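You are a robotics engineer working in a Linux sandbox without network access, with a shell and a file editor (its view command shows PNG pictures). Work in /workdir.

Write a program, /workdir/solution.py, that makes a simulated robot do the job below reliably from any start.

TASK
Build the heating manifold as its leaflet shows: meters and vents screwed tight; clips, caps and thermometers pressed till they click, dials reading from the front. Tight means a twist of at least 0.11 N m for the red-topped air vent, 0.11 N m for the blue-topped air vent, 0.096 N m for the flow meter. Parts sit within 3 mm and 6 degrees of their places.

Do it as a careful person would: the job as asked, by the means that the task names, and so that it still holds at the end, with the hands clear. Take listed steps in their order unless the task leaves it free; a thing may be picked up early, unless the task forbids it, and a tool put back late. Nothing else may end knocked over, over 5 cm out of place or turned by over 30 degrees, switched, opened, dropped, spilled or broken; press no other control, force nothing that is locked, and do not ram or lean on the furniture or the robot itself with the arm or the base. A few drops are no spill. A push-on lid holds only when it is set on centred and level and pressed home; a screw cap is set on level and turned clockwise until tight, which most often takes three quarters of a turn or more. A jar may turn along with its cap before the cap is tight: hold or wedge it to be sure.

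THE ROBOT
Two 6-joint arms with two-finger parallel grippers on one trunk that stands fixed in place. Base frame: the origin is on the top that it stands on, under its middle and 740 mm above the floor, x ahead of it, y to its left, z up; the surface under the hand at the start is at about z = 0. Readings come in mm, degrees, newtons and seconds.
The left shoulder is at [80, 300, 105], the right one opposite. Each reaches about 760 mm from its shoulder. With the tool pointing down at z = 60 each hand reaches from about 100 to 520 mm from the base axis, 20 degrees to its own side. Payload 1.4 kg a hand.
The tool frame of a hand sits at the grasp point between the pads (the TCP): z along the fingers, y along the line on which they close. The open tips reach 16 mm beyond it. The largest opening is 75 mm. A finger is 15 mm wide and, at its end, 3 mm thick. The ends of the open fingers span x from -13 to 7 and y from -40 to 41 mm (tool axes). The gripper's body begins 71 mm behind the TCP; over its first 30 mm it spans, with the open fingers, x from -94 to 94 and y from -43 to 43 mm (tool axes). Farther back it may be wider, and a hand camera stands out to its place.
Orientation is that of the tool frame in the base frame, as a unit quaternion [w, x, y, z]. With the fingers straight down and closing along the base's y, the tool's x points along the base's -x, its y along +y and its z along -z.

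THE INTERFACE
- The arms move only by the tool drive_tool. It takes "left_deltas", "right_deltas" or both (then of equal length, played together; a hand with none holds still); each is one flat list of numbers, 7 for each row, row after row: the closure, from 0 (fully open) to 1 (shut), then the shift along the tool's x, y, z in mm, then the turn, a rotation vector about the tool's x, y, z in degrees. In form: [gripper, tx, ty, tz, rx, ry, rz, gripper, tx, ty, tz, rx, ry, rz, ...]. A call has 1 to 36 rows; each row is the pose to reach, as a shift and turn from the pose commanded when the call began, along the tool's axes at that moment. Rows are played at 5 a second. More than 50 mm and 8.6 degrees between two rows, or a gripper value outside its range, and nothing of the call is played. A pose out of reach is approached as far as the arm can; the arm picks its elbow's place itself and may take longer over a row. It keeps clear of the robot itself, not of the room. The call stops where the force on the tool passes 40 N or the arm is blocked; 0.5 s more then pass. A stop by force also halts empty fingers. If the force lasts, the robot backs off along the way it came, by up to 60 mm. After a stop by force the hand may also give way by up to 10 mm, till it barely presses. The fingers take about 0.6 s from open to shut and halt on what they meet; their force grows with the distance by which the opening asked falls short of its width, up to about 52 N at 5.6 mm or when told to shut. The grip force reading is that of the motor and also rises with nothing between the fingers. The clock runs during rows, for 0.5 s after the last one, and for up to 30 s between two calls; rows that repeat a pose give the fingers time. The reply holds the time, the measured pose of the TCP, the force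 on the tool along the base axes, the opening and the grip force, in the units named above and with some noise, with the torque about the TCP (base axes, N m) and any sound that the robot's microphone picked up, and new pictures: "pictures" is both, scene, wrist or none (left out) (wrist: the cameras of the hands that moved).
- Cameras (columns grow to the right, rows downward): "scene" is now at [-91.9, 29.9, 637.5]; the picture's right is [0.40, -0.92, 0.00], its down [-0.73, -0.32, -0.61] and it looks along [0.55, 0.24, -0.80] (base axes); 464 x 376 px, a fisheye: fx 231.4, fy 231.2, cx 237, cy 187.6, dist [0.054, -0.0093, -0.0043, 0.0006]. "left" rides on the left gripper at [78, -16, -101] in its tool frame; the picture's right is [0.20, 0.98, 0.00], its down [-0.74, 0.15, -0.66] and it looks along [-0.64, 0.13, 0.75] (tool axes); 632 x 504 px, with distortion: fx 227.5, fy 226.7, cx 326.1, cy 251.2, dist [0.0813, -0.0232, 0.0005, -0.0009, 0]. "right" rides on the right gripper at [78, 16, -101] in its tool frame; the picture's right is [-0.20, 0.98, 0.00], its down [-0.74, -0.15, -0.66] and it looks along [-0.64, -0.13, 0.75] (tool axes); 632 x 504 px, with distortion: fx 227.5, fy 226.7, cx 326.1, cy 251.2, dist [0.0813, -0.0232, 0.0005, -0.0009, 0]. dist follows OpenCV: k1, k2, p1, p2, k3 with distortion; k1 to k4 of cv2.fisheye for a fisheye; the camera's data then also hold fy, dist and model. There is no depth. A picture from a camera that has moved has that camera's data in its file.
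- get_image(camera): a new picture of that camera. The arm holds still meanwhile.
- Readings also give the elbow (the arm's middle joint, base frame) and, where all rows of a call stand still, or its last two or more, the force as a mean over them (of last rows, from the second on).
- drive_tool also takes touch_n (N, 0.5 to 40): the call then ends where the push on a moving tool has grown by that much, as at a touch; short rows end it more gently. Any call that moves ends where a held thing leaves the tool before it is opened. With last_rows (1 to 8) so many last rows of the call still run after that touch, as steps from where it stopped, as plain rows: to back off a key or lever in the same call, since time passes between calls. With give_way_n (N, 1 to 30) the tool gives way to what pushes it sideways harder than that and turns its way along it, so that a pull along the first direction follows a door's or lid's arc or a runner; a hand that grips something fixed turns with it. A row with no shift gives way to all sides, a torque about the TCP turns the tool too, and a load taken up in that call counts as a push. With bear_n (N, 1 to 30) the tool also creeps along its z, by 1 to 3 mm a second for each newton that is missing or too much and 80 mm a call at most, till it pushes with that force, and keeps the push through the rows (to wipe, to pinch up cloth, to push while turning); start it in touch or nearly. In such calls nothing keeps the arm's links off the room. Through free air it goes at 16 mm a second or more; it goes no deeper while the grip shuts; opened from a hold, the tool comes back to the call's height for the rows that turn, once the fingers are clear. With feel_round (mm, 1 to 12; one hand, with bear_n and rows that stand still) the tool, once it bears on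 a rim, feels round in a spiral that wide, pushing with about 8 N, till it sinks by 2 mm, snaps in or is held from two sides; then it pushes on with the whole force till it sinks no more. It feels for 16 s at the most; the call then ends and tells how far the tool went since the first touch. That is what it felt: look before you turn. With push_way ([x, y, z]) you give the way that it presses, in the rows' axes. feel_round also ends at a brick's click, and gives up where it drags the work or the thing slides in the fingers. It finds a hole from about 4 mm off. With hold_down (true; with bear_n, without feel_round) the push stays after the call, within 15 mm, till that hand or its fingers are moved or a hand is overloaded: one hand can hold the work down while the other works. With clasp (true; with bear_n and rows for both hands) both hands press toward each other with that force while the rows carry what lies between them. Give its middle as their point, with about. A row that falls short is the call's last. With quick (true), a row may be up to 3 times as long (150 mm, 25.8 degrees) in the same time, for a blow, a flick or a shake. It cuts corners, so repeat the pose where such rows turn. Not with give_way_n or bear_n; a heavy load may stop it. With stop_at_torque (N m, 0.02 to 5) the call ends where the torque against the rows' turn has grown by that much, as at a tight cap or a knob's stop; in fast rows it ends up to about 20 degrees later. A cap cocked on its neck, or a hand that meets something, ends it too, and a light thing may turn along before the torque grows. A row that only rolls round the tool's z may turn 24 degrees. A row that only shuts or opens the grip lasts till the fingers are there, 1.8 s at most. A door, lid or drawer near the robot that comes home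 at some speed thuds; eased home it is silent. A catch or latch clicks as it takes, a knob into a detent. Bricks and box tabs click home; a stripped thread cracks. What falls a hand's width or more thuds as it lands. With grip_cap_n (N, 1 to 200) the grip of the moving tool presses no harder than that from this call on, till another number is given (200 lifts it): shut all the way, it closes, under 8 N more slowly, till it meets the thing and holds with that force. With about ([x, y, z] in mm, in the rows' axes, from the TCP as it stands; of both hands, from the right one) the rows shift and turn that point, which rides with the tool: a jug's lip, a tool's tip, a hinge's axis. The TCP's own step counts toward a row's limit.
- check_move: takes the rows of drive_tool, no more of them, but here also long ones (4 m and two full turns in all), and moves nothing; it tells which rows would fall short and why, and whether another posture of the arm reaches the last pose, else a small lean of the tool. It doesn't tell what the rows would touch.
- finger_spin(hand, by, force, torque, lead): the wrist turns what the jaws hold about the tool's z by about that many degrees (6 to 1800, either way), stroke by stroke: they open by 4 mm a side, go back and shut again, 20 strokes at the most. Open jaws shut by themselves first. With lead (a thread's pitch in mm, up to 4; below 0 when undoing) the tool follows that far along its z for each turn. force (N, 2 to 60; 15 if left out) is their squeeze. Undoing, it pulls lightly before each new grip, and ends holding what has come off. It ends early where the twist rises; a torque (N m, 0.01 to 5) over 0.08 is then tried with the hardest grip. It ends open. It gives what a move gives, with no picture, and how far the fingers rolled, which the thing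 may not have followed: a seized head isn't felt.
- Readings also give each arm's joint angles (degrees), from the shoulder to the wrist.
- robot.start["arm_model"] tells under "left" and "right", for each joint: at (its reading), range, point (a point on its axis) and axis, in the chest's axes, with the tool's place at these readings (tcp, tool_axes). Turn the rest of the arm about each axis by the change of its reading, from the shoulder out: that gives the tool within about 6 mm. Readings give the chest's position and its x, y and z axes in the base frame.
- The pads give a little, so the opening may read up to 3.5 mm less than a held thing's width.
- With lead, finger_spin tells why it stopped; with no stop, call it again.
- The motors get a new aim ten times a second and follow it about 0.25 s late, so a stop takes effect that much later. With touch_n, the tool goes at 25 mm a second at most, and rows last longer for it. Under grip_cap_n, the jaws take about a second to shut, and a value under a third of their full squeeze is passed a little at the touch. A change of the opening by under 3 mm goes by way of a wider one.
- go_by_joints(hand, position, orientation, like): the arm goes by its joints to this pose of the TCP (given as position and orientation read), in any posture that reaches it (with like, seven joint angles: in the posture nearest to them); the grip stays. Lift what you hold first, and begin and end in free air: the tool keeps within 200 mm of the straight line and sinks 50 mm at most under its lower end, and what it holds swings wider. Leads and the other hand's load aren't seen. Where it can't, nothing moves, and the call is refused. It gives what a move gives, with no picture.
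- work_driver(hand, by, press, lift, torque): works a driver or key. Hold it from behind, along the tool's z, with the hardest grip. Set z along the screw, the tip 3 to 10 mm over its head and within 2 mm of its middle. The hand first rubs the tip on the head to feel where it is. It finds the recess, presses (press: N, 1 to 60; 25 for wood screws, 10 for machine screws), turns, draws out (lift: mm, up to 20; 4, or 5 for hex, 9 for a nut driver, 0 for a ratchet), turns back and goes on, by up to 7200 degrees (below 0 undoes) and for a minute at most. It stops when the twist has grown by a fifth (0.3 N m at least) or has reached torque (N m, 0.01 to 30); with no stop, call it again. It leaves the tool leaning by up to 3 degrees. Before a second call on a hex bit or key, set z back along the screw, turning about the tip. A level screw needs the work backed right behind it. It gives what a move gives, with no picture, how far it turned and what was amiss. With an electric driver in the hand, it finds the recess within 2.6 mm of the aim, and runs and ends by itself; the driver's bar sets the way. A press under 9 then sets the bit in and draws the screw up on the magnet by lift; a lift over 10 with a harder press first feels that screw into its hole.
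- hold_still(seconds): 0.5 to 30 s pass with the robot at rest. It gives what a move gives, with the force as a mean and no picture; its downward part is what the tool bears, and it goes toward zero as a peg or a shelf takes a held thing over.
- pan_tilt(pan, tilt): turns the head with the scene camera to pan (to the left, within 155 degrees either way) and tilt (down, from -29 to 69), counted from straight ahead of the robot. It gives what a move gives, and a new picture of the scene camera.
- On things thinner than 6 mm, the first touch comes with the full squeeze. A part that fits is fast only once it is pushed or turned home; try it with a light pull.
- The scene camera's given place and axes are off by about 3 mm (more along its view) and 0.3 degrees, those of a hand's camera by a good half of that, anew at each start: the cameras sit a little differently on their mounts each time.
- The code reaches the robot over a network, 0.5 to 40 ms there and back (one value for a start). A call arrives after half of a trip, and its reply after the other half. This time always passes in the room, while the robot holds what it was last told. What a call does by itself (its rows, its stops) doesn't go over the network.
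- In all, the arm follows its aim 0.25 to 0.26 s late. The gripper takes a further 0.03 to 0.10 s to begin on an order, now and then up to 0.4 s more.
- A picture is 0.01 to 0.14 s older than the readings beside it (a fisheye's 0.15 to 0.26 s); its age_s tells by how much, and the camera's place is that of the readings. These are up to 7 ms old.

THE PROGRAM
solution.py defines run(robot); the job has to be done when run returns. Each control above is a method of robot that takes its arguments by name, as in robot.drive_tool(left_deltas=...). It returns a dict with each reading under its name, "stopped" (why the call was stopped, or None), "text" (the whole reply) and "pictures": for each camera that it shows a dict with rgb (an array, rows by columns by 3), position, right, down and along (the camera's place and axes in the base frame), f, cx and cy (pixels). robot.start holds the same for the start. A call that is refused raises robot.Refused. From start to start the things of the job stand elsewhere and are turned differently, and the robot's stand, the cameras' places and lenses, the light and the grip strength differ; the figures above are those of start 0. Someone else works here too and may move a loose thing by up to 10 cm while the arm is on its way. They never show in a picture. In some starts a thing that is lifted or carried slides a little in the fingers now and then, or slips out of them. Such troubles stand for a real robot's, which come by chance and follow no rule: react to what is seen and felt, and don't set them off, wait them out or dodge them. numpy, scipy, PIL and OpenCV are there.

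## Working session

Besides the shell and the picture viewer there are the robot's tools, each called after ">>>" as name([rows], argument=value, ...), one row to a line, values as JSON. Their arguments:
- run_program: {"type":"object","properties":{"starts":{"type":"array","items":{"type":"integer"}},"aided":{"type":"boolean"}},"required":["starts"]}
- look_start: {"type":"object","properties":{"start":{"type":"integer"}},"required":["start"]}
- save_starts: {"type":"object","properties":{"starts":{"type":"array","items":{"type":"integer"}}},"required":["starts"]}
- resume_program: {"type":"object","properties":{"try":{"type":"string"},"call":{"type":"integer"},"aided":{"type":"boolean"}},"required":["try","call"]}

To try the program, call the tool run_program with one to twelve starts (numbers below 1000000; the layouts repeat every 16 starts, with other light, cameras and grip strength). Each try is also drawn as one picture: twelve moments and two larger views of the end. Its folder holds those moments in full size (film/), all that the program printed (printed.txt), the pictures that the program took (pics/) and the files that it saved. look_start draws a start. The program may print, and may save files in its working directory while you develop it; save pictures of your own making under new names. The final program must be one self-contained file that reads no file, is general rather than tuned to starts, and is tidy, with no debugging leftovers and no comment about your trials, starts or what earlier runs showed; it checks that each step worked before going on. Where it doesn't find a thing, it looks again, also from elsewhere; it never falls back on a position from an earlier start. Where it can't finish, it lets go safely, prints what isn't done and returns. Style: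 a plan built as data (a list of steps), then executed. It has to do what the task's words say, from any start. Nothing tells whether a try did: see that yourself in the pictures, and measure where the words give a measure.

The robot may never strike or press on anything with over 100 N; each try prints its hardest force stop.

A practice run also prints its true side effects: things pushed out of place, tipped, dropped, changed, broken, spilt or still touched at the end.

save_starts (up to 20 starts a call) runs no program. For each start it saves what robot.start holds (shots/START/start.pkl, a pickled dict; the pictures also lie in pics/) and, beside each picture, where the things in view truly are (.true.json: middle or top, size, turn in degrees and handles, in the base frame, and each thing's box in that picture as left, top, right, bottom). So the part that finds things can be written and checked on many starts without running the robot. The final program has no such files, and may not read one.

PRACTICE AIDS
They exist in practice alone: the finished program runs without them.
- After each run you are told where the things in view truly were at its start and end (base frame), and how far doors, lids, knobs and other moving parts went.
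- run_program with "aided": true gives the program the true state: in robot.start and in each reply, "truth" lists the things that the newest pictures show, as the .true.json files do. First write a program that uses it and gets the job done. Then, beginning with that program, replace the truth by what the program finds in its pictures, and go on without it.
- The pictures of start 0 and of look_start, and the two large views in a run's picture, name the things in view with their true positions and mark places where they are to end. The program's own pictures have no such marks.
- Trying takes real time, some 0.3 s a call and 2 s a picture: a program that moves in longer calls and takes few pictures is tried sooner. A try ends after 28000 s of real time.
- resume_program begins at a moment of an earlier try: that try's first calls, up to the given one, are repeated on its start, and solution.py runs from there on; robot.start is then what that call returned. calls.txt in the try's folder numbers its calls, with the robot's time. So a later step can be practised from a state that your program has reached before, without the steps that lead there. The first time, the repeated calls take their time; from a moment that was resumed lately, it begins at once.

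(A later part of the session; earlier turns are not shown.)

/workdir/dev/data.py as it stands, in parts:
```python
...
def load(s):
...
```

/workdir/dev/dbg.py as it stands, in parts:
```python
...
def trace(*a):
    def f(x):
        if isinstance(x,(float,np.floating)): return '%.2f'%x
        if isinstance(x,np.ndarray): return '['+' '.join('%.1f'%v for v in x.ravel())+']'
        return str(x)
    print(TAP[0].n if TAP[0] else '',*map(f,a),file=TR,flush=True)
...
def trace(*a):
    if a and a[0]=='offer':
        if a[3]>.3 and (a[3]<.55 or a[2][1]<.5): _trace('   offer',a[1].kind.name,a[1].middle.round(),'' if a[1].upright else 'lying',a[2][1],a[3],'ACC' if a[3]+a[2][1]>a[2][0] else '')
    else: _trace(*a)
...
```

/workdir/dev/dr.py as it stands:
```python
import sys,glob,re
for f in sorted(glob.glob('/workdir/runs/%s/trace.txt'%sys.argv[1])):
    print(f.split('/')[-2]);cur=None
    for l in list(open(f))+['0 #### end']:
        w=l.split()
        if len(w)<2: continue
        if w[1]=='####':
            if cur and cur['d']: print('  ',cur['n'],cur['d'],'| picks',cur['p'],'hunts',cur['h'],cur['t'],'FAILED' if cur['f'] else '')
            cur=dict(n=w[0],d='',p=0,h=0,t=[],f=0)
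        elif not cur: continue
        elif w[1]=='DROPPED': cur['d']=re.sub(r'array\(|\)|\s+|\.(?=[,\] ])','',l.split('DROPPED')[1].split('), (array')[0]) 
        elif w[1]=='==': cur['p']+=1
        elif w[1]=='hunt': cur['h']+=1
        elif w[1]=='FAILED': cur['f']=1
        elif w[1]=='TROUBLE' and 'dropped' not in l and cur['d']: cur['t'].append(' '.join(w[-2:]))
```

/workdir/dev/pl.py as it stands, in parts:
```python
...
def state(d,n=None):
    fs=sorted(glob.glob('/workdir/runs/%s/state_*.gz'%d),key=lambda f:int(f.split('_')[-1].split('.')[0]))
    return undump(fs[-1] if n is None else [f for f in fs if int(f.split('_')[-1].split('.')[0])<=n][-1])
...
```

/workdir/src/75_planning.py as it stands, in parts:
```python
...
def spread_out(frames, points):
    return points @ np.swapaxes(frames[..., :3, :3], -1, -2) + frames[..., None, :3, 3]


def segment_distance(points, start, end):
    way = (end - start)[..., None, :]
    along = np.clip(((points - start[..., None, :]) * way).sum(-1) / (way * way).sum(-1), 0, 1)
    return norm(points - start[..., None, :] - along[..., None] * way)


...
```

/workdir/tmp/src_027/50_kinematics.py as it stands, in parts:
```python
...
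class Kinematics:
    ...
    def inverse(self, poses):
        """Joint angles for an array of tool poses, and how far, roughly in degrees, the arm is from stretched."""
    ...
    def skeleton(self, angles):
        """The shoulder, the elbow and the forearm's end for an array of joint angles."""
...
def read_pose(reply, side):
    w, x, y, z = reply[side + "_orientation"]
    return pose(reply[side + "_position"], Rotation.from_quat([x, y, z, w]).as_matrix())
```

```bash
cd /workdir && cat dev/ed.py && cat src/40_fit.py src/60_arm.py && cat dev/pl.py dev/dbg.py dev/full.py
```

```text
def sub(p,*pairs):
    p='/workdir/'+p;s=open(p).read()
    for a,b in pairs:
        assert a in s,(p,a)
        s=s.replace(a,b)
    open(p,'w').write(s)
def cut(p,a,b,new):
    p='/workdir/'+p;s=open(p).read();i=s.index(a);j=s.index(b,i) if b else len(s)
    open(p,'w').write(s[:i]+new+s[j:])


# ---------------------------------------------------------------------------
# Fitting shapes to the edges in a picture
# ---------------------------------------------------------------------------

OPPONENT = np.array([[1, 1, 1], [3, -3, 0], [1.7, 1.7, -3.4]]) / 3


class Edges:
    """The visible edge points of some bodies in a picture, with the picture's edges found near them."""

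    def __init__(self, picture, measured, others):
        eye = picture.pose[:3, 3]
        bodies = list(measured) + list(others)
        found = [body.edges(eye) for body in measured]
        points, steps, shown = map(np.concatenate, zip(*found))
        owner = np.concatenate([np.full(len(f[0]), i) for i, f in enumerate(found)])
        pixels = picture.project(points)
        along = (picture.project(points + steps * 0.01) - pixels) * 100
        keep = np.flatnonzero(shown & picture.inside(pixels, 4) & (norm(along) > 0.4))
        reach = norm(points[keep] - eye)
        keep = keep[cast(bodies, eye, unit(points[keep] - eye))[0] > reach - 0.6]
        normals = unit(along[keep])[:, ::-1] * [1, -1]
        sides = np.zeros((2, 0), int)
        if len(keep):
            beside = np.vstack([pixels[keep] - 1.3 * normals, pixels[keep] + 1.3 * normals])
            sides = cast(bodies, eye, picture.rays(beside))[1].reshape(2, -1)
        useful = (sides[0] != sides[1]) | np.isin(sides[0], (BRASS, STEEL))
        keep, self.normals, self.sides = keep[useful], normals[useful], sides[:, useful]
        self.picture, self.index = picture, keep
        self.points, self.pixels, self.owner = points[keep], pixels[keep], owner[keep]
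        self.close = norm(self.points - eye) < 165
        self.weights = np.minimum(norm(along[keep]) / 4, 1) * np.where(self.sides[0] == self.sides[1], 0.5, 1)
        self.slopes = np.stack([((picture.project(self.points + 0.01 * axis) - self.pixels)
                                 * self.normals).sum(1) * 100 for axis in np.eye(3)], 1)

    def jacobian(self, origin):
        """Pixels across each edge for each mm and degree of a motion about the origin."""
        return np.c_[self.slopes, np.cross(self.points - origin, self.slopes) * RAD]

    def search(self, reach, count):
        """Finds the strongest fitting edges within reach pixels across each point."""
        offsets = np.arange(-reach - 2, reach + 3.0)
        line = self.pixels[:, None] + offsets[:, None] * self.normals[:, None]
        along = self.normals[:, None, ::-1] * [1, -1]
        colour = sum(self.picture.colours(line + k * along) for k in (-1, 0, 1)) / 3 @ OPPONENT.T
        change = colour[:, 2:] - colour[:, :-2]
        expected = (COLOURS[self.sides[1]] - COLOURS[self.sides[0]]) @ OPPONENT.T
        shiny = np.isin(self.sides, (BRASS, STEEL)).any(0) & ~np.isin(self.sides, (BLACK, HAND)).any(0)
        expected[:, 0] *= np.where(shiny, 0, 1)
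        size = norm(change)
        agree = (change * unit(expected)[:, None]).sum(-1) / (size + 1e-6)
        agree = np.where(shiny[:, None], np.clip(0.8 + 2 * agree * (norm(expected) > 25)[:, None], 0, 1),
                         np.clip(2.5 * agree - 0.5, 0, 1))
        agree = np.maximum(agree, 0.7 * self.close[:, None])
        contrast = size / (colour[:, 1:-1, 0] + 40)
        strength = agree * contrast ** 2 / (contrast ** 2 + 0.12 ** 2) * self.picture.inside(line[:, 1:-1], 1)
        low, mid, high = size[:, :-2], size[:, 1:-1], size[:, 2:]
        strength = np.where((mid >= low) & (mid > high), strength[:, 1:-1], 0)
        places = offsets[2:-2] + 0.5 * (high - low) / np.maximum(2 * mid - low - high, 1e-6)
        order = np.argsort(-strength, axis=1)[:, :count]
        self.strengths = np.take_along_axis(strength, order, 1)
        self.places = np.where(self.strengths > 0, np.take_along_axis(places, order, 1), 1e3)

    def match(self, shifts, blur):
        """For the points shifted so far: how well each meets an edge, and where that edge lies."""
        near = self.strengths * np.exp(-0.5 * ((self.places - shifts[..., None]) / blur) ** 2)
        total = near.sum(-1)
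        return total, (near * self.places).sum(-1) / (total + 1e-12)

    def score(self, shifts, blur):
        near = self.strengths * np.exp(-0.5 * ((self.places - shifts[..., None]) / blur) ** 2)
        return np.log1p(near.max(-1) / 0.25) @ self.weights

    def normal_equations(self, jacobian, shifts, blur):
        total, places = self.match(shifts, blur)
        weights = self.weights * total / (total + 0.2) / (1.5 * blur) ** 2
        return (jacobian.T * weights) @ jacobian, jacobian.T @ (weights * places)


def best_alignment(edges, jacobian, offset, wide):
    """The step in the unknowns (of unit prior spread, now at offset) that lays the points on the edges."""
    size = len(offset)
    starts = [np.zeros(size)]
    if wide > 2:
        random = np.random.default_rng(0)
        mean, root = -offset, np.eye(size)
        for blur in np.geomspace(max(wide / 3, 1.5), 1.5, 4):
            draws = mean + random.standard_normal((300, size)) @ root.T
            merit = edges.score((draws @ jacobian.T).astype(np.float32), blur) - ((draws + offset) ** 2).sum(1)
            best = draws[np.argsort(-merit)[:24]]
            starts += list(best[:2])
            mean = best[:8].mean(0)
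            root = np.linalg.cholesky(np.cov(best.T).reshape(size, size) + 1e-4 * np.eye(size))
    results = []
    for step in starts:
        for blur in (2.0, 1.6, 1.3, 1.0, 1.0, 0.8, 0.8, 0.7, 0.7)[0 if wide > 1 else 3:]:
            lhs, rhs = edges.normal_equations(jacobian, jacobian @ step, blur)
            step = np.linalg.solve(lhs + np.eye(size), rhs - offset)
        results.append((edges.score(jacobian @ step, 0.9) - ((step + offset) ** 2).sum(), step, lhs))
    return max(results, key=lambda result: result[0])[1:]


def fit(picture, measured, others=(), camera_spread=None, spreads=(), rounds=3):
    """Moves the camera and the first measured bodies so that the bodies' edges meet those of the picture.

    A spread is a 6 x n matrix whose columns are the one-sigma twists that are allowed. Held bodies ride
    with the camera. Returns the unknowns, the information gained on them and each body's edge support.
    """
    camera_spread = np.zeros((6, 0)) if camera_spread is None else camera_spread
    bounds = np.cumsum([0, camera_spread.shape[1]] + [spread.shape[1] for spread in spreads])
    state, gained = np.zeros(bounds[-1]), np.zeros((bounds[-1],) * 2)
    support = np.zeros((len(measured), 2))
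    riders = [body for body in [*measured, *others] if body.held]
    for turn in range(rounds):
        edges = Edges(picture, measured, others)
        if len(edges.points) < 8:
            break
        fixed = np.array([not body.held for body in measured])[edges.owner]
        blocks = [-edges.jacobian(picture.pose[:3, 3]) @ camera_spread * fixed[:, None]]
        blocks += [edges.jacobian(measured[i].pose[:3, 3]) @ spread * (edges.owner == i)[:, None]
                   for i, spread in enumerate(spreads)]
        jacobian = np.hstack(blocks)
        wide = np.percentile(norm(jacobian), 80) if turn == 0 else norm(last_shifts[None])[0]
        edges.search(int(np.clip(2.5 * wide + 3, 4, 45)), 3 if wide < 2 else 7)
        step, gained = best_alignment(edges, jacobian, state, wide if turn == 0 else min(wide, 2))
        state = state + step
        last_shifts = jacobian @ step / np.sqrt(len(jacobian))
        camera = moved(picture.pose, camera_spread @ step[:bounds[1]])
        for i, spread in enumerate(spreads):
            measured[i].pose = moved(measured[i].pose, spread @ step[bounds[i + 1]:bounds[i + 2]])
        for body in riders:
            body.pose = camera @ inv(picture.pose) @ body.pose
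        picture.pose = camera
        met = np.minimum(edges.match(jacobian @ step, 1.0)[0], 1) * edges.weights
        support = np.stack([np.bincount(edges.owner, w, len(measured)) for w in (met, edges.weights)], 1)
        if norm(last_shifts) < 0.5:
            break
    return state, gained, support[:, 0] / (support[:, 1] + 1e-6), support[:, 1]


# ---------------------------------------------------------------------------
# Moving an arm
# ---------------------------------------------------------------------------

FULL_OPENING = 75.0


def between(start, end, stride, turn=8.0):
    """Poses on the straight way from start to end, at most stride mm and turn degrees apart."""
    twist = twist_to(start, end)
    count = int(max(norm(twist[:3]) / stride, norm(twist[3:]) / turn)) + 1
    return [moved(start, twist * (i + 1) / count) for i in range(count)]


class Arm:
    """One arm. Paths are lists of joint readings; poses are where the tool truly is."""

    STICK = np.array([0.18, 0.4, 0.35, 0.25, 0.15, 0.3])
    DRAG = np.array([0.1, 0.2, 0.25, 0.25, 0.1, 0.15])
    SPRINGS = np.array([80, 80, 80, 10, 10, 10]) * RAD

    def __init__(self, robot, side, estimate):
        self.robot, self.side, self.sign = robot, side, 1 if side == "left" else -1
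        self.model = ArmModel(robot.start, side, estimate)
        self.kin = self.model.kin
        self.opening, self.heard = FULL_OPENING, ""
        self.held, self.grip, self.in_hand = None, None, np.eye(4)
        self.parking = pose((130, 550 * self.sign, 200), rot(EZ * 75 * self.sign) @ rot(-EY * 20) @ DOWN)
        self.note(robot.start)
        self.aim = self.angles

    @property
    def pose(self):
        return self.model.tool_pose(self.angles)

    @property
    def parked(self):
        return norm(twist_to(self.pose, self.parking)[:3]) < 30

    def note(self, reply):
        self.angles = self.kin.exact(read_pose(reply, self.side))
        self.width = reply[self.side + "_gripper_width"]
        self.reply, self.heard = reply, self.heard + " " + str(reply.get("heard", ""))

    def send(self, aims, **options):
        """Plays a row for each aim, and more where they lie far apart. Tells whether all were played."""
        frames = [self.kin.forward(aim)[0] for aim in [self.aim, *aims]]
        rows = [frame for a, b in zip(frames, frames[1:]) for frame in between(a, b, 49, 8.5)]
        closure, origin = float(np.clip(1 - self.opening / FULL_OPENING, 0, 1)), frames[0]
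        for first in range(0, len(rows), 36):
            steps = inv(origin) @ np.array(rows[first:first + 36])
            deltas = [float(x) for step in steps for x in (closure, *step[:3, 3], *rotvec(step[:3, :3]))]
            self.note(self.robot.drive_tool(**{self.side + "_deltas": deltas}, **options))
            if self.reply["stopped"] or "out of reach" in self.reply["text"]:
                self.aim = self.angles
                return False
            origin = origin @ steps[-1]
        self.aim = aims[-1]
        return True

    def led(self, path):
        """The aims for a path: each joint's aim runs ahead by what its friction holds back."""
        aims, last = [], self.angles
        for angles in path:
            moving = abs(angles - last) > 0.25
            self.model.sense = np.where(moving, np.sign(angles - last), self.model.sense)
            last = np.where(moving, angles, last)
            aims.append(angles + self.DRAG * self.model.sense * (last != self.angles))
        return aims

    def paced(self, corners, stride=42.0, turn=7.2):
        """A path through these joint readings, in rows that ease in and out."""
        corners = [self.angles, *corners]
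        fine = np.vstack([np.linspace(a, b, 12, endpoint=False) for a, b in zip(corners, corners[1:])] + corners[-1:])
        poses = [self.kin.forward(angles)[0] for angles in fine]
        steps = np.array([twist_to(a, b) for a, b in zip(poses, poses[1:])])
        marks = np.r_[0, np.cumsum(np.maximum(norm(steps[:, :3]) / stride, norm(steps[:, 3:]) / turn) + 1e-6)]
        count = int(np.ceil(marks[-1] + 1))
        speeds = np.minimum(1, 0.5 * np.minimum(np.arange(count) + 1, count - np.arange(count)))
        wanted = np.cumsum(speeds) / speeds.sum() * marks[-1]
        return list(np.stack([np.interp(wanted, marks, joint) for joint in fine.T], 1))

    def follow(self, path, rest=1, **options):
        """Follows a path; tells whether it got to the end."""
        return self.send(self.led(path + path[-1:] * rest), **options)

    def arrive(self, path):
        """Follows a path and shakes the joints free at its end, so that they come to rest at their aims."""
        done = self.send(self.led(path) + [path[-1] + self.STICK * k for k in (2, -1.8, 1.5, -1.2, 0.9, -0.5, 0, 0)])
        self.aim = self.angles
        return done

    def line(self, goal, stride=15.0, start=None):
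        return [self.model.angles_for(frame) for frame in between(self.pose if start is None else start, goal, stride, 6)]

    def come_down(self, goal, height, within):
        """Comes straight down on a pose from this height, and once or twice more if it ends beside it."""
        aim = goal
        for _ in range(3):
            above = raised(aim, height)
            self.follow(self.line(above) + self.line(aim, max(2.5, height / 4), above), 0)
            error = twist_to(self.pose, goal)
            trace("came", error)
            if norm(error[:3] * [1, 1, 0.3]) < within:
                break
            aim, height = moved(aim, 0.7 * error), 6

    def pushing(self, angles, point, force):
        """By how much the aims must lie beyond these readings for the tool to push with this force."""
        _, points, axes = self.kin.forward(angles)
        return (np.cross(axes, point - points) @ force) / 1000 / self.SPRINGS

    def open_to(self, opening, **options):
        self.opening = opening
        self.send([self.aim] * 2, **options)

    def ease(self):
        """Stops pressing on what it touches."""
        self.send([(self.aim + self.angles) / 2, self.angles])

    def withdraw(self, rise):
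        """Goes straight up, and then on to where the hand is clear and has a view of the place."""
        above = raised(self.pose, rise)
        return self.follow(self.line(above, 7) + self.line(withdrawn(self, above, 0), 20, above), 3)

    def bodies(self):
        fingers = [Body(FINGER_SHAPES[s], self.pose @ pose(EY * s * self.width / 2), True) for s in (-1, 1)]
        return fingers + [Body(PALM_SHAPE, self.pose, True)]

    def links(self):
        points = self.kin.forward(self.angles + self.model.slack(self.angles))[1]
        joints = [self.kin.base, *points[1:4], apply(self.pose, (-44, 0, -150))]
        return [Body([Lathe([(0, -40, HAND), (50, -40, HAND), (50, norm(b - a) + 30, HAND), (0, norm(b - a) + 30, HAND)],
                            a, unit(b - a))], np.eye(4)) for a, b in zip(joints, joints[1:])]

    def camera_pose(self):
        return self.model.camera_pose(self.angles)

    def camera_jacobian(self):
        return self.model.camera_jacobian(self.angles)

    def picture(self):
        return Picture(self.robot.get_image(camera=self.side)["pictures"][self.side])


class Head:
    """The scene camera."""

    def __init__(self, estimate):
        self.estimate, self.error = estimate, estimate.add(np.zeros(6), [3, 3, 4, 0.3, 0.3, 0.3])
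        self.given = np.eye(4)

    def take(self, reply):
        picture = Picture(reply["pictures"]["scene"])
        self.given = picture.given
        return picture

    def camera_pose(self):
        return moved(self.given, self.estimate.mean[self.error])

    def camera_jacobian(self):
        return np.eye(len(self.estimate.mean))[self.error]
from snapv import *
import lib
lib.trace=lambda *a:None
def state(d,n=None):
    fs=sorted(glob.glob('/workdir/runs/%s/state_*.gz'%d),key=lambda f:int(f.split('_')[-1].split('.')[0]))
    return undump(fs[-1] if n is None else [f for f in fs if int(f.split('_')[-1].split('.')[0])<=n][-1])
def why(arm,room,kind,frame,rise,grips=None):
    for g in (grips or kind.grips):
        fr=frame@kind.turns@g.frame
        st=np.stack([fr,raised(fr,rise/2),raised(fr,rise),withdrawn(arm,fr,rise)],1)
        ang,sp=arm.model.reach(st);m=hand_margins(arm,room,st,g.width+PLAY).min(1);ok=sp.min(1)
        i=np.argmax(np.minimum(ok,3)*100+np.minimum(m,[1,2,6]).sum(1))
        if ok[i]>-3: print(arm.side,g.point,g.tilt,'spare',sp[i].round(),'margins',m[i].round())
def roommap(W,out='/workdir/tmp/a.png'):
    h=W.heights();im=cv2.applyColorMap(np.uint8(np.clip(h*2,0,255)),cv2.COLORMAP_TURBO)[::-1,::-1][60:480].copy();cv2.imwrite(out,im)
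import pickle, os, sys, time, io, glob
np.set_printoptions(suppress=True,precision=2,linewidth=200)
class Tap:
    def __init__(s,r,n=0):
        s.r=r;s.start=r.start;s.Refused=r.Refused;s.n=n;s.log=[];s.truth={};s.t=0;s.pics=0
        s.see(r.start)
    def see(s,r):
        if 'time' in r: s.t=r['time']
        if r.get('truth'): s.last_truth=r['truth']
    def __getattr__(s,name):
        if name in ("last_truth","G"): raise AttributeError(name)
        f=getattr(s.r,name)
        def call(**k):
            r=f(**k);s.n+=1;s.see(r)
            s.log.append((s.n,name,k,{a:b for a,b in r.items() if a!='pictures'}))
            extra=[l for l in r['text'].split('\n') if l and not any(l.startswith(p) for p in ('time','left_','right_','chest','head pan','left joints','right joints','truth','stop','heard: snap'))]
            if (extra or r['stopped']) and name not in('get_image','pan_tilt'): trace('  #',(r['stopped'] or '').replace('; the commanded pose is now the measured one','')[:110],' / '.join(extra)[:160])
            return r
        return call
TAP=[None];TR=open('trace.txt','w')
def trace(*a):
    def f(x):
        if isinstance(x,(float,np.floating)): return '%.2f'%x
        if isinstance(x,np.ndarray): return '['+' '.join('%.1f'%v for v in x.ravel())+']'
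        return str(x)
    print(TAP[0].n if TAP[0] else '',*map(f,a),file=TR,flush=True)
_G=globals()
def _statics():
    d={}
    for k in KINDS:
        d['k'+k.name]=k;d['s'+k.name]=k.shape
        for i,g in enumerate(k.grips): d['g%s%d'%(k.name,i)]=g
    for n,v in list(_G.items()):
        if isinstance(v,type) and v.__module__==Thing.__module__: d['c'+n]=v
    for i,st in enumerate(PLAN): d['step%d'%i]=st
    d['plate']=PLATE_SHAPE;d['robot']=TAP[0]
    for s in (-1,1): d['f%d'%s]=FINGER_SHAPES[s]
    d['palm']=PALM_SHAPE
    return d
def _blank(c): return c.__new__(c)
def dump(o,path):
    ids={id(v):k for k,v in _statics().items() if v is not None};ids[id(_blank)]='blank'
    class P(pickle.Pickler):
        def persistent_id(s,x): return ids.get(id(x))
    P(open(path,'wb')).dump(o)
def undump(path):
    d=_statics()
    class U(pickle.Unpickler):
        def persistent_load(s,k): return d[k]
    import gzip
    return U((gzip.open if path.endswith('.gz') else open)(path,'rb')).load()
def checkpoint(H):
    import gzip,shutil
    dump(H,'state.tmp')
    with open('state.tmp','rb') as a,gzip.open('state_%d.pkl.gz'%TAP[0].n,'wb',1) as b: shutil.copyfileobj(a,b)
    os.remove('state.tmp');trace('checkpoint')
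def save_log():
    pickle.dump(TAP[0].log,open('log.pkl','wb'))
def snap(name,pic,bodies,others=()):
    os.makedirs('snaps',exist_ok=True)
    import copy
    p=copy.copy(pic);p.smooth=None
    dump((p,[(b.shape,b.pose,b.held) for b in bodies],[(b.shape,b.pose,b.held) for b in others]),'snaps/%04d_%s.pkl'%(TAP[0].n,name))
def survey_truth(start):
    d=glob.glob('/workdir/runs/00[89]_start%d'%(start%16))[0];L=pickle.load(open(d+'/log.pkl','rb'));st=pickle.load(open(d+'/start.pkl','rb'))
    U=[]
    for r in [st]+L:
        for t in r.get('truth',[]):
            if not any(u['name']==t['name'] and norm(np.array(u['centre'])-t['centre'])<9 for u in U): U.append(t)
    return U
def start_number(): return int(os.getcwd().split('start')[-1])
def keep_views(search):
    if os.environ.get('NOKEEP'): return
    os.makedirs('views',exist_ok=True)
    import copy
    out=[]
    for v in search.views:
        p=copy.copy(v.picture);p.smooth=None;out.append((p,[(b.shape,b.pose,b.held) for b in v.robot]))
    W=search.world
    dump((out,W),'views/%04d.pkl'%TAP[0].n)
_trace=trace
def trace(*a):
    if a and a[0]=='offer':
        if a[3]>.3 and (a[3]<.55 or a[2][1]<.5): _trace('   offer',a[1].kind.name,a[1].middle.round(),'' if a[1].upright else 'lying',a[2][1],a[3],'ACC' if a[3]+a[2][1]>a[2][0] else '')
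    else: _trace(*a)
def true_error(H,part,seat):
    """truth of the nearest like thing, relative to the seat (in the true plate's frame)"""
    T=TAP[0]
    if not hasattr(T,'last_truth') or 'last_truth' not in T.__dict__: return ''
    if 'G' not in T.__dict__:
        m=np.array([t['centre'] for t in survey_truth(start_number()) if t['name']=='flow meter'])
        T.G=H.world.plate.pose@inv(level_pose(m[0,0]-65,m[:,1].max()+217,0,0))
    key={'thermometer':'thermometer'}.get(part.kind.name.split()[-1],part.kind.name.split()[-1])
    c=[t for t in T.last_truth if key in t['name'] and norm(apply(T.G,t['centre'])-part.middle)<30]
    if not c: return 'T?'
    t=c[0];p=apply(T.G,t['centre'])-apply(seat,part.kind.middle*[1,1,0])
    return 'T[%.0f %.0f %.0f yaw %.0f tilt %s]'%(p[0],p[1],t.get('foot_top_z',[t['centre'][2]])[0]-seat[2,3],wrap(t['yaw']+heading(T.G[:,0])-heading(seat[:,0])),t.get('tilt'))
_run=run
_co=Fitter.carry_out
def _carry(self,step):
    trace('####',PLAN.index(step),step,'t=%d'%TAP[0].t)
    _co(self,step);checkpoint(self)
Fitter.carry_out=_carry
def run(robot):
    TAP[0]=Tap(robot)
    try: _run(TAP[0])
    except Exception:
        import traceback;trace('CRASH',traceback.format_exc());raise
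    finally:
        import resource;trace('END t=%d cpu=%d mem=%d'%(TAP[0].t,time.process_time(),resource.getrusage(0).ru_maxrss//1024));save_log()
```

```bash
cd /workdir && export OMP_NUM_THREADS=1 OPENBLAS_NUM_THREADS=1 && grep -n "robot's body" runs/02[678]*/trace.txt | cut -c1-220 | head -30; cat dev/snapv.py dev/lib.py | head -40; python dev/dr.py '028*' | cut -c1-170 | head -90
```

```text
runs/028_start203/trace.txt:764:880   #  left hand out of reach, approached as far as the arm can: row 1 (row 1: the arm would meet the robot's body; short by 5.0 mm and 1.0 degrees)
runs/028_start203/trace.txt:766:881   #  left hand out of reach, approached as far as the arm can: row 1 (row 1: the arm would meet the robot's body; short by 32.0 mm and 7.0 degrees)
runs/028_start203/trace.txt:768:882   #  left hand out of reach, approached as far as the arm can: row 1 (row 1: the arm would meet the robot's body; short by 21.0 mm and 5.0 degrees)
runs/028_start203/trace.txt:770:883   #  left hand out of reach, approached as far as the arm can: row 1 (row 1: the arm would meet the robot's body; short by 27.0 mm and 7.0 degrees)
runs/028_start203/trace.txt:777:891   #  left hand out of reach, approached as far as the arm can: row 3 (row 3: the arm would meet the robot's body; short by 4.0 mm and 1.0 degrees)
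runs/028_start203/trace.txt:779:892   #  left hand out of reach, approached as far as the arm can: row 1 (row 1: the arm would meet the robot's body; short by 3.0 mm and 1.0 degrees)
runs/028_start203/trace.txt:781:893   #  left hand out of reach, approached as far as the arm can: row 2 (row 2: the arm would meet the robot's body; short by 5.0 mm and 1.0 degrees)
runs/028_start203/trace.txt:783:894   #  left hand out of reach, approached as far as the arm can: row 1 (row 1: the arm would meet the robot's body; short by 26.0 mm and 4.0 degrees)
runs/028_start203/trace.txt:785:895   #  left hand out of reach, approached as far as the arm can: row 1 (row 1: the arm would meet the robot's body; short by 34.0 mm and 7.0 degrees)
runs/028_start203/trace.txt:787:896   #  left hand out of reach, approached as far as the arm can: row 1 (row 1: the arm would meet the robot's body; short by 23.0 mm and 5.0 degrees)
runs/028_start203/trace.txt:789:897   #  left hand out of reach, approached as far as the arm can: row 1 (row 1: the arm would meet the robot's body; short by 29.0 mm and 6.0 degrees)
runs/028_start203/trace.txt:796:905   #  left hand out of reach, approached as far as the arm can: row 1 (row 1: the arm would meet the robot's body; short by 5.0 mm and 1.0 degrees)
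runs/028_start203/trace.txt:798:906   #  left hand out of reach, approached as far as the arm can: row 1 (row 1: the arm would meet the robot's body; short by 3.0 mm and 0.0 degrees)
runs/028_start203/trace.txt:800:907   #  left hand out of reach, approached as far as the arm can: row 1 (row 1: the arm would meet the robot's body; short by 24.0 mm and 5.0 degrees)
runs/028_start203/trace.txt:802:908   #  left hand out of reach, approached as far as the arm can: row 1 (row 1: the arm would meet the robot's body; short by 35.0 mm and 7.0 degrees)
runs/028_start203/trace.txt:804:909   #  left hand out of reach, approached as far as the arm can: row 1 (row 1: the arm would meet the robot's body; short by 23.0 mm and 5.0 degrees)
runs/028_start203/trace.txt:806:910   #  left hand out of reach, approached as far as the arm can: row 1 (row 1: the arm would meet the robot's body; short by 29.0 mm and 7.0 degrees)
runs/028_start203/trace.txt:814:918   #  left hand out of reach, approached as far as the arm can: row 7 (row 7: the arm would meet the robot's body; short by 23.0 mm and 1.0 degrees)
runs/028_start203/trace.txt:818:920   #  left hand out of reach, approached as far as the arm can: row 1 (row 1: the arm would meet the robot's body; short by 21.0 mm and 1.0 degrees)
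runs/028_start209/trace.txt:246:311   #  right hand out of reach, approached as far as the arm can: row 18 (row 18: the arm would meet the robot's body; short by 7.0 mm and 3.0 degrees)
runs/028_start209/trace.txt:250:313   #  right hand out of reach, approached as far as the arm can: row 1 (row 1: the arm would meet the robot's body; short by 4.0 mm and 1.0 degrees) / the right forea
runs/028_start209/trace.txt:254:315   #  right hand out of reach, approached as far as the arm can: row 1 (row 1: the arm would meet the robot's body; short by 16.0 mm and 2.0 degrees) / the right fore
runs/028_start209/trace.txt:259:317   #  right hand out of reach, approached as far as the arm can: row 1 (row 1: the arm would meet the robot's body; short by 15.0 mm and 2.0 degrees) / the right fore
runs/028_start209/trace.txt:262:319   #  right hand out of reach, approached as far as the arm can: row 1 (row 1: the arm would meet the robot's body; short by 16.0 mm and 2.0 degrees) / the right fore
from lib import *
os.chdir('/workdir/tmp');exec(open('/workdir/dev/dbg.py').read());os.chdir('/workdir')
def loadsnap(f):
    p,B,O=undump(f);p.smooth=cv2.GaussianBlur(p.rgb.astype(np.float32),(0,0),0.6)
    return p,[Body(*b) for b in B],[Body(*b) for b in O]
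def tile(f,size=330,raw=False):
    p,B,O=loadsnap(f);px=np.clip(p.project(B[0].edges(p.pose[:3,3])[0]),0,p.size);c=(px.min(0)+px.max(0))/2;h=max(np.ptp(px,axis=0).max()/2+18,45)
    sc=size/2/h
    im=overlay(p,[] if raw else B,O,sc,(c[0]-h,c[1]-h,c[0]+h,c[1]+h),flip=True)
    return cv2.resize(im,(size,size))
if __name__=='__main__':
    fs=[f for a in sys.argv[1:] for f in sorted(glob.glob(a))]
    sheet([tile(f) for f in fs],4,labels=[os.path.basename(f)[:-4] for f in fs])
import glob,pickle,sys,time,json,os
for _f in sorted(glob.glob('/workdir/src/*.py')):
    exec(compile(open(_f).read(),_f,'exec'))
np.set_printoptions(suppress=True,precision=2,linewidth=170)
def pic_of(r):
    return Picture(list(r['pictures'].values())[0])
def overlay(pic,bodies,others=(),sc=2,crop=None,allpts=False,flip=False):
    im=cv2.resize(pic.rgb[:,:,::-1].copy(),None,fx=sc,fy=sc,interpolation=cv2.INTER_CUBIC)
    if bodies:
        e=Edges(pic,bodies,others)
        if len(e.points):
            e.search(3,2);t,_=e.match(np.zeros(len(e.points)),0.8)
            for p,n,ok in zip(e.pixels,e.normals,t>0.3):
                a=(p+.5)*sc-.5;d=n[::-1]*[1,-1]*(1.0 if sc<3 else 2)
                cv2.line(im,tuple(((a-d)*16).astype(int)),tuple(((a+d)*16).astype(int)),(0,255,0) if ok else (255,0,255),1,cv2.LINE_AA,4)
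    if crop is not None:
        x0,y0,x1,y1=[int(v*sc) for v in crop]
        im=cv2.copyMakeBorder(im,600,600,600,600,0)[y0+600:y1+600,x0+600:x1+600]
    return im[::-1,::-1].copy() if flip else im.copy()
def sheet(ims,cols,out='/workdir/tmp/a.png',labels=None):
    h=max(i.shape[0] for i in ims);w=max(i.shape[1] for i in ims)
    ims=[np.pad(i,((0,h-i.shape[0]),(0,w-i.shape[1]),(0,0))) for i in ims]
    for i,l in zip(ims,labels or []): cv2.putText(i,str(l),(4,16),0,0.5,(0,255,255),1,cv2.LINE_AA)
    while len(ims)%cols: ims.append(ims[0]*0)
    cv2.imwrite(out,np.vstack([np.hstack(ims[i:i+cols]) for i in range(0,len(ims),cols)]))
def rect(p,F,xs,ys,plane,sc=5,gamma=1,lines=()):
    X,Y=np.meshgrid(np.arange(xs[0],xs[1],1/sc),np.arange(ys[1],ys[0],-1/sc))
028_start200
   68 clip[269.0-41.0119.0][([269,-41,42],0 | picks 2 hunts 0 [] 
   142 clip[266.0-178.0117.0][([266,-180,42],0 | picks 2 hunts 0 [] 
   176 flowmeter[394.021.0103.0][([397,20,46],0 | picks 2 hunts 0 [] 
   224 flowmeter[393.0-97.0103.0][([396,-100,46],0 | picks 2 hunts 12 [] 
   279 valveinsert[195.0113.096.0][([178,108,10],79 | picks 2 hunts 0 [] 
   307 valveinsert[356.0-210.088.0][([358,-225,10],79 | picks 6 hunts 2 ['valve insert', 'was seen', 'valve insert', 'has shifted'] 
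   500 valvecap[457.0-36.0104.0][([460,-37,32],0 | picks 2 hunts 0 [] 
   534 valvecap[457.0-118.0111.0][([459,-115,32],0 | picks 2 hunts 0 [] 
   564 redvent[481.016.0137.0][([485,-58,31],90 | picks 2 hunts 1 [] 
   602 bluevent[145.0-151.0110.0][([122,-93,14],90 | picks 4 hunts 1 ['was seen'] 
   656 redthermometer[378.0449.0105.0][([382,449,34],0 | picks 2 hunts 0 [] 
   686 bluethermometer[279.0447.0106.0][([283,447,34],0 | picks 2 hunts 0 [] 
028_start203
   83 clip[214.018.0122.0][([215,60,19],116 | picks 2 hunts 1 [] 
   328 flowmeter[341.019.0105.0][([344,17,46],0 | picks 2 hunts 0 [] 
   356 flowmeter[358.0120.0176.0][([445,173,11],90 | picks 2 hunts 0 [] 
   524 valveinsert[304.062.0201.0][([277,-10,27],79 | picks 2 hunts 1 [] 
   599 valvecap[401.019.0107.0][([403,18,32],0 | picks 2 hunts 0 [] 
   630 valvecap[403.022.0109.0][([430,1,33],90 | picks 3 hunts 0 ['valve cap'] 
   670 valvecap[420.05.0100.0][([425,4,33],90 | picks 6 hunts 0 ['go in', 'go in', 'go in', 'has shifted', 'go in', 'its way'] FAILED
028_start206
   65 clip[266.0-82.0119.0][([292,-99,26],90 | picks 2 hunts 0 [] 
   99 clip[261.0-218.0117.0][([260,-218,42],0 | picks 2 hunts 0 [] 
   132 clip[260.0-252.0112.0][([260,-255,42],0 | picks 2 hunts 1 [] 
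   312 flowmeter[397.04.0133.0][([388,-68,46],0 | picks 2 hunts 1 [] 
   350 flowmeter[410.054.0173.0][([382,131,98],0 | picks 2 hunts 0 [] 
   469 valveinsert[367.0-309.092.0][([347,-325,10],79 | picks 2 hunts 0 [] 
   506 valveinsert[328.0-146.094.0][([399,-85,24],96 | picks 5 hunts 13 ['was seen', 'was seen', 'the hand'] 
   597 valveinsert[396.0-113.099.0][([430,-35,10],79 | picks 3 hunts 39 ['has shifted'] FAILED
   719 valvecap[472.0-219.0110.0][([473,-216,32],0 | picks 2 hunts 0 [] 
   796 redvent[370.0-180.0178.0][([348,-237,47],0 | picks 3 hunts 1 ['was seen'] 
   834 bluevent[563.0-185.0116.0][([564,-185,30],0 | picks 2 hunts 0 [] 
   865 redthermometer[381.0355.0109.0][([399,355,27],39] | picks 5 hunts 3 ['was seen', 'has shifted'] 
   929 bluethermometer[282.0355.0109.0][([382,252,83],1] | picks 2 hunts 0 [] 
028_start209
   80 clip[266.0-363.0120.0][([266,-364,42],0 | picks 2 hunts 0 [] 
   158 flowmeter[418.0-192.0134.0][([401,-183,38],0 | picks 2 hunts 0 [] 
   201 flowmeter[401.0-254.0104.0][([449,-223,28],90 | picks 6 hunts 7 ['was seen', 'was seen', 'go in', 'its way', 'its way', 'its way'] FAILED
```

```bash
cd /workdir && export OMP_NUM_THREADS=1 OPENBLAS_NUM_THREADS=1 && cat src/50_kinematics.py | sed -n 1,189p | head -125; sed -n 752,766p runs/028_start203/trace.txt | cut -c1-200
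```

```text
# ---------------------------------------------------------------------------
# Arm kinematics, and the estimate of what the arms' readings leave out
# ---------------------------------------------------------------------------

JOINTS = [0, 1, 3, 4, 5, 6]


def turns(axis, angles):
    """Rotation matrices about one axis, for an array of angles."""
    cross = np.cross(np.eye(3), axis)
    angles = np.asarray(angles)[..., None, None] * RAD
    return np.eye(3) + np.sin(angles) * cross + (1 - np.cos(angles)) * (cross @ cross)


def turned(matrices, vectors):
    return (matrices @ vectors[..., None])[..., 0]


def signed_angle(a, b, axis):
    return np.arctan2((np.cross(a, b) * axis).sum(-1), (a * b).sum(-1)) / RAD


def screws(points, axes, origin):
    """Columns of the twists, at the origin, of one degree about each axis."""
    return np.c_[np.cross(axes, origin - points) * RAD, axes].T


class Kinematics:
    """A yaw joint, three parallel pitch joints and a wrist of two joints whose axes meet."""

    def __init__(self, start, side):
        model = start["arm_model"][side]
        chest = np.array(start["chest position"])
        self.at, self.range = np.array(model["at"])[JOINTS], np.array(model["range"])[JOINTS]
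        self.points, self.axes = np.array(model["point"])[JOINTS] + chest, unit(np.array(model["axis"])[JOINTS])
        self.tool = pose(model["tcp"] + chest, Rotation.from_matrix(np.array(model["tool_axes"]).T).as_matrix())
        self.base = self.points[0] * [1, 1, 0]
        self.wrist = self.points[5] + self.axes[5] * ((self.points[4] - self.points[5]) @ self.axes[5])

    def forward(self, angles):
        """The tool's pose, and a point and the axis of each joint."""
        frame, points, axes = np.eye(4), [], []
        for point, axis, change in zip(self.points, self.axes, angles - self.at):
            points.append(apply(frame, point))
            axes.append(frame[:3, :3] @ axis)
            turn = rot(axis * change)
            frame = frame @ pose(point - turn @ point, turn)
        return frame @ self.tool, np.array(points), np.array(axes)

    def inverse(self, poses):
        """Joint angles for an array of tool poses, and how far, roughly in degrees, the arm is from stretched."""
        yaw_axis, across, side_axis, roll_axis = self.axes[[0, 1, 4, 5]]
        motion = poses @ inv(self.tool)
        wrist = motion[..., :3, :3] @ self.wrist + motion[..., :3, 3] - self.base
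        yaw = signed_angle((self.wrist - self.base) * [1, 1, 0], wrist * [1, 1, 0], yaw_axis)
        back = turns(yaw_axis, -yaw)
        spin, wrist = back @ motion[..., :3, :3], turned(back, wrist) + self.base
        roll_now = spin @ roll_axis
        side_now = unit(np.cross(across, roll_now)) * np.sign(np.cross(across, roll_axis) @ side_axis)
        pitch = signed_angle(side_axis, side_now, across)
        pitched = turns(across, pitch)
        side = signed_angle(pitched @ roll_axis, roll_now, side_now)
        roll = signed_angle(side_now, spin @ side_axis, roll_now)
        upper, fore = np.diff(self.points[1:4], axis=0)
        reach = wrist + pitched @ (self.points[3] - self.wrist) - self.points[1]
        cosine = (norm(reach) ** 2 - upper @ upper - fore @ fore) / (2 * norm(upper) * norm(fore))
        elbow = np.arccos(np.clip(cosine, -1, 1)) / RAD - signed_angle(upper, fore, across)
        shoulder = signed_angle(upper + turns(across, elbow) @ fore, reach, across)
        angles = self.at + np.stack([yaw, shoulder, elbow, pitch - shoulder - elbow, side, roll], -1)
        return angles, (0.99 - cosine) * 200

    def skeleton(self, angles):
        """The shoulder, the elbow and the forearm's end for an array of joint angles."""
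        change, across = angles - self.at, self.axes[1]
        upper, fore = np.diff(self.points[1:4], axis=0)
        elbow = self.points[1] + turns(across, change[..., 1]) @ upper
        end = elbow + turns(across, change[..., 1] + change[..., 2]) @ fore
        yaw = turns(self.axes[0], change[..., 0])
        return [turned(yaw, point - self.base) + self.base for point in (self.points[1] + 0 * elbow, elbow, end)]

    def exact(self, frame):
        """The joint angles of one pose, polished."""
        angles = self.inverse(frame)[0]
        reached, points, axes = self.forward(angles)
        jacobian = screws(points, axes, reached[:3, 3])
        step = np.linalg.solve(jacobian.T @ jacobian + 1e-3 * np.eye(6), jacobian.T @ twist_to(reached, frame))
        return angles + np.clip(step, -1, 1)


class Estimate:
    """A Kalman filter over the errors of the arms and cameras and the places of the landmarks."""

    def __init__(self):
        self.mean, self.cov = np.zeros(0), np.zeros((0, 0))

    def add(self, mean, spread):
        index = np.arange(len(mean)) + len(self.mean)
        self.mean, self.cov = np.r_[self.mean, mean], np.pad(self.cov, (0, len(mean)))
        self.reset(index, mean, spread)
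        return index

    def reset(self, index, mean, spread):
        self.mean[index], self.cov[index], self.cov[:, index] = mean, 0, 0
        self.cov[index, index] = np.square(spread)

    def update(self, measure, information):
        """Takes in a measurement; measure() gives its Jacobian and its residual at the present mean."""
        prior = self.mean.copy()
        for _ in range(3):
            jacobian, residual = measure()
            shared = self.cov @ jacobian.T
            gain = shared @ np.linalg.solve(np.eye(len(residual)) + information @ jacobian @ shared, information)
            self.mean = prior + gain @ (residual + jacobian @ (self.mean - prior))
        self.cov = self.cov - gain @ shared.T
        self.cov = (self.cov + self.cov.T) / 2


class ArmModel:
    """Where an arm truly is: its readings with joint offsets, sag, play, a shifted base and a camera mount."""

    PLAY = np.array([0.12, 0, 0, 0, 0.04, 0.04])
    LOCAL = np.array([0.5, 0.5, 0.4, 0.1, 0.1, 0.1])

865 TROUBLE the valve cap has shifted
866 == valve cap [140.9 122.7 16.0] left 60.00 21.06 True
868 spot 0.75 [-0.4 -0.1 0.0 0.0 -0.0 1.0]
869 came [0.6 0.1 -0.7 0.1 -0.0 0.5]
870 spot 0.80 [0.1 0.7 0.0 -0.0 -0.0 -0.1]
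871 shut 31.00 [0.9 0.3 0.2 -0.1 -0.3 0.3]
874 gauge [5.8] [-1.1 0.1 0.7 0.0 0.5 -0.0]
875 came [-0.2 -0.3 -0.5 0.4 -0.0 -0.2]
876 sink 0 [-0.5 -0.5 22.9 0.1 0.3 -0.1]
877 sink 0 [-0.1 -0.4 15.1 -0.2 0.2 -0.1]
878 sink 0 [0.1 -0.9 8.9 -0.1 0.0 0.1]
879 sink 0 [0.6 -0.3 2.3 0.3 -0.1 0.1]
880   #  left hand out of reach, approached as far as the arm can: row 1 (row 1: the arm would meet the robot's body; short by 5.0 mm and 1.0 degrees)
880 press 10 [-0.2 0.5 0.4 0.5 0.3 -0.0] 
881   #  left hand out of reach, approached as far as the arm can: row 1 (row 1: the arm would meet the robot's body; short by 32.0 mm and 7.0 degrees)
```

```bash
cd /workdir && export OMP_NUM_THREADS=1 OPENBLAS_NUM_THREADS=1 && cat > dev/own.py <<'E'
from pl import *
H=state('027_start148') if glob.glob('/workdir/runs/027_start148') else state(os.path.basename(sorted(glob.glob('/workdir/runs/027*'))[0]))
A={a.side:a for a in H.arms}
def own(arm,fr):
    points=spread_out(fr[None],BODY_POINTS[arm.sign]);s,e,_=arm.kin.skeleton(arm.kin.inverse(fr[None])[0])
    return np.minimum(segment_distance(points[...,::2,:],s,e),segment_distance(points[...,::2,:],s*0+arm.kin.base,s)).min()
out=[]
for d in sorted(glob.glob('/workdir/runs/02[678]_*')):
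    L={n:(k,r) for n,_,k,r in pickle.load(open(d+'/log.pkl','rb'))};last=''
    for l in open(d+'/trace.txt'):
        w=l.split()
        if len(w)>1 and w[1] in('==','turning'): last=l.strip()[:70]
        if len(w)>1 and w[1] in('press','shut','turn'):
            k,r=L[int(w[0])];side='left' if 'left_deltas' in k else 'right'
            out.append((own(A[side],read_pose(r,side)),d[-12:],w[0],w[1],last,'BODY' if "robot's body" in r['text'] else ''))
out.sort();seen=set()
for o in out:
    if (o[1],o[4],o[3]) not in seen:
        seen.add((o[1],o[4],o[3]));print('%.0f'%o[0],*o[1:])
        if len(seen)>24: break
E
python dev/own.py
```

```text
65 026_start143 142 shut 136 == clip [228.4 -216.2 41.9] right 7.50 6.13 True 
66 026_start128 396 shut 391 == valve insert [171.3 312.7 14.2] left -7.50 9.23 True 
67 027_start158 416 shut 410 == valve insert [181.7 -234.6 10.0] right 52.50 12.84 True 
67 027_start144 374 shut 369 == valve insert [168.1 311.3 14.2] left -7.50 10.27 True 
67 027_start156 430 shut 424 == valve insert [179.2 299.8 14.2] left -7.50 8.66 True 
68 027_start158 950 shut 944 == valve cap [181.0 261.8 14.8] left -15.00 12.09 True 
74 028_start203 907 press 866 == valve cap [140.9 122.7 16.0] left 60.00 21.06 True BODY
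74 027_start145 400 shut 394 == valve insert [154.9 -336.0 14.2] right -15.00 10.28 True 
77 027_start160 378 shut 373 == valve insert [169.0 309.3 14.2] left -15.00 10.33 True 
77 026_start137 368 shut 362 == valve insert [230.6 -361.2 14.2] right 30.00 6.30 True 
78 026_start129 420 shut 415 == valve insert [154.7 -397.9 14.2] right 7.50 6.94 True 
79 027_start153 378 shut 372 == valve insert [229.3 -358.7 14.2] right 30.00 6.31 True 
79 028_start203 554 press 539 == valve insert [49.9 -163.0 14.2] left 37.50 9.07 True 
80 027_start151 405 shut 400 == valve insert [138.4 161.1 14.2] left 15.00 5.46 True 
80 027_start149 88 shut 82 == clip [246.9 -187.8 41.9] right 15.00 5.11 True 
81 026_start133 92 shut 86 == clip [244.1 -191.9 41.9] right 15.00 4.89 True 
83 026_start128 775 press 762 == blue thermometer [318.7 454.4 21.5] left 30 5.22 True 
84 028_start206 802 shut 796 == red vent [257.8 -348.8 29.4] right 22.50 4.21 True 
84 027_start155 397 press 383 == valve insert [197.6 -255.7 14.2] left 30.00 7.35 True 
85 026_start139 381 press 368 == valve insert [195.3 -255.0 14.2] left 30.00 7.13 True 
86 026_start128 587 shut 581 == valve cap [181.6 125.5 14.8] left 7.50 5.22 True 
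86 027_start155 379 press 364 == valve insert [423.8 304.9 14.2] left 15.00 7.87 True 
86 027_start146 365 shut 360 == valve insert [164.8 -446.2 14.2] right 22.50 5.45 True 
86 027_start148 371 shut 365 == valve insert [286.6 -409.8 14.2] right 22.50 5.38 True 
87 026_start128 387 press 374 == valve insert [230.1 -245.0 14.2] left 30.00 6.46 True 
```

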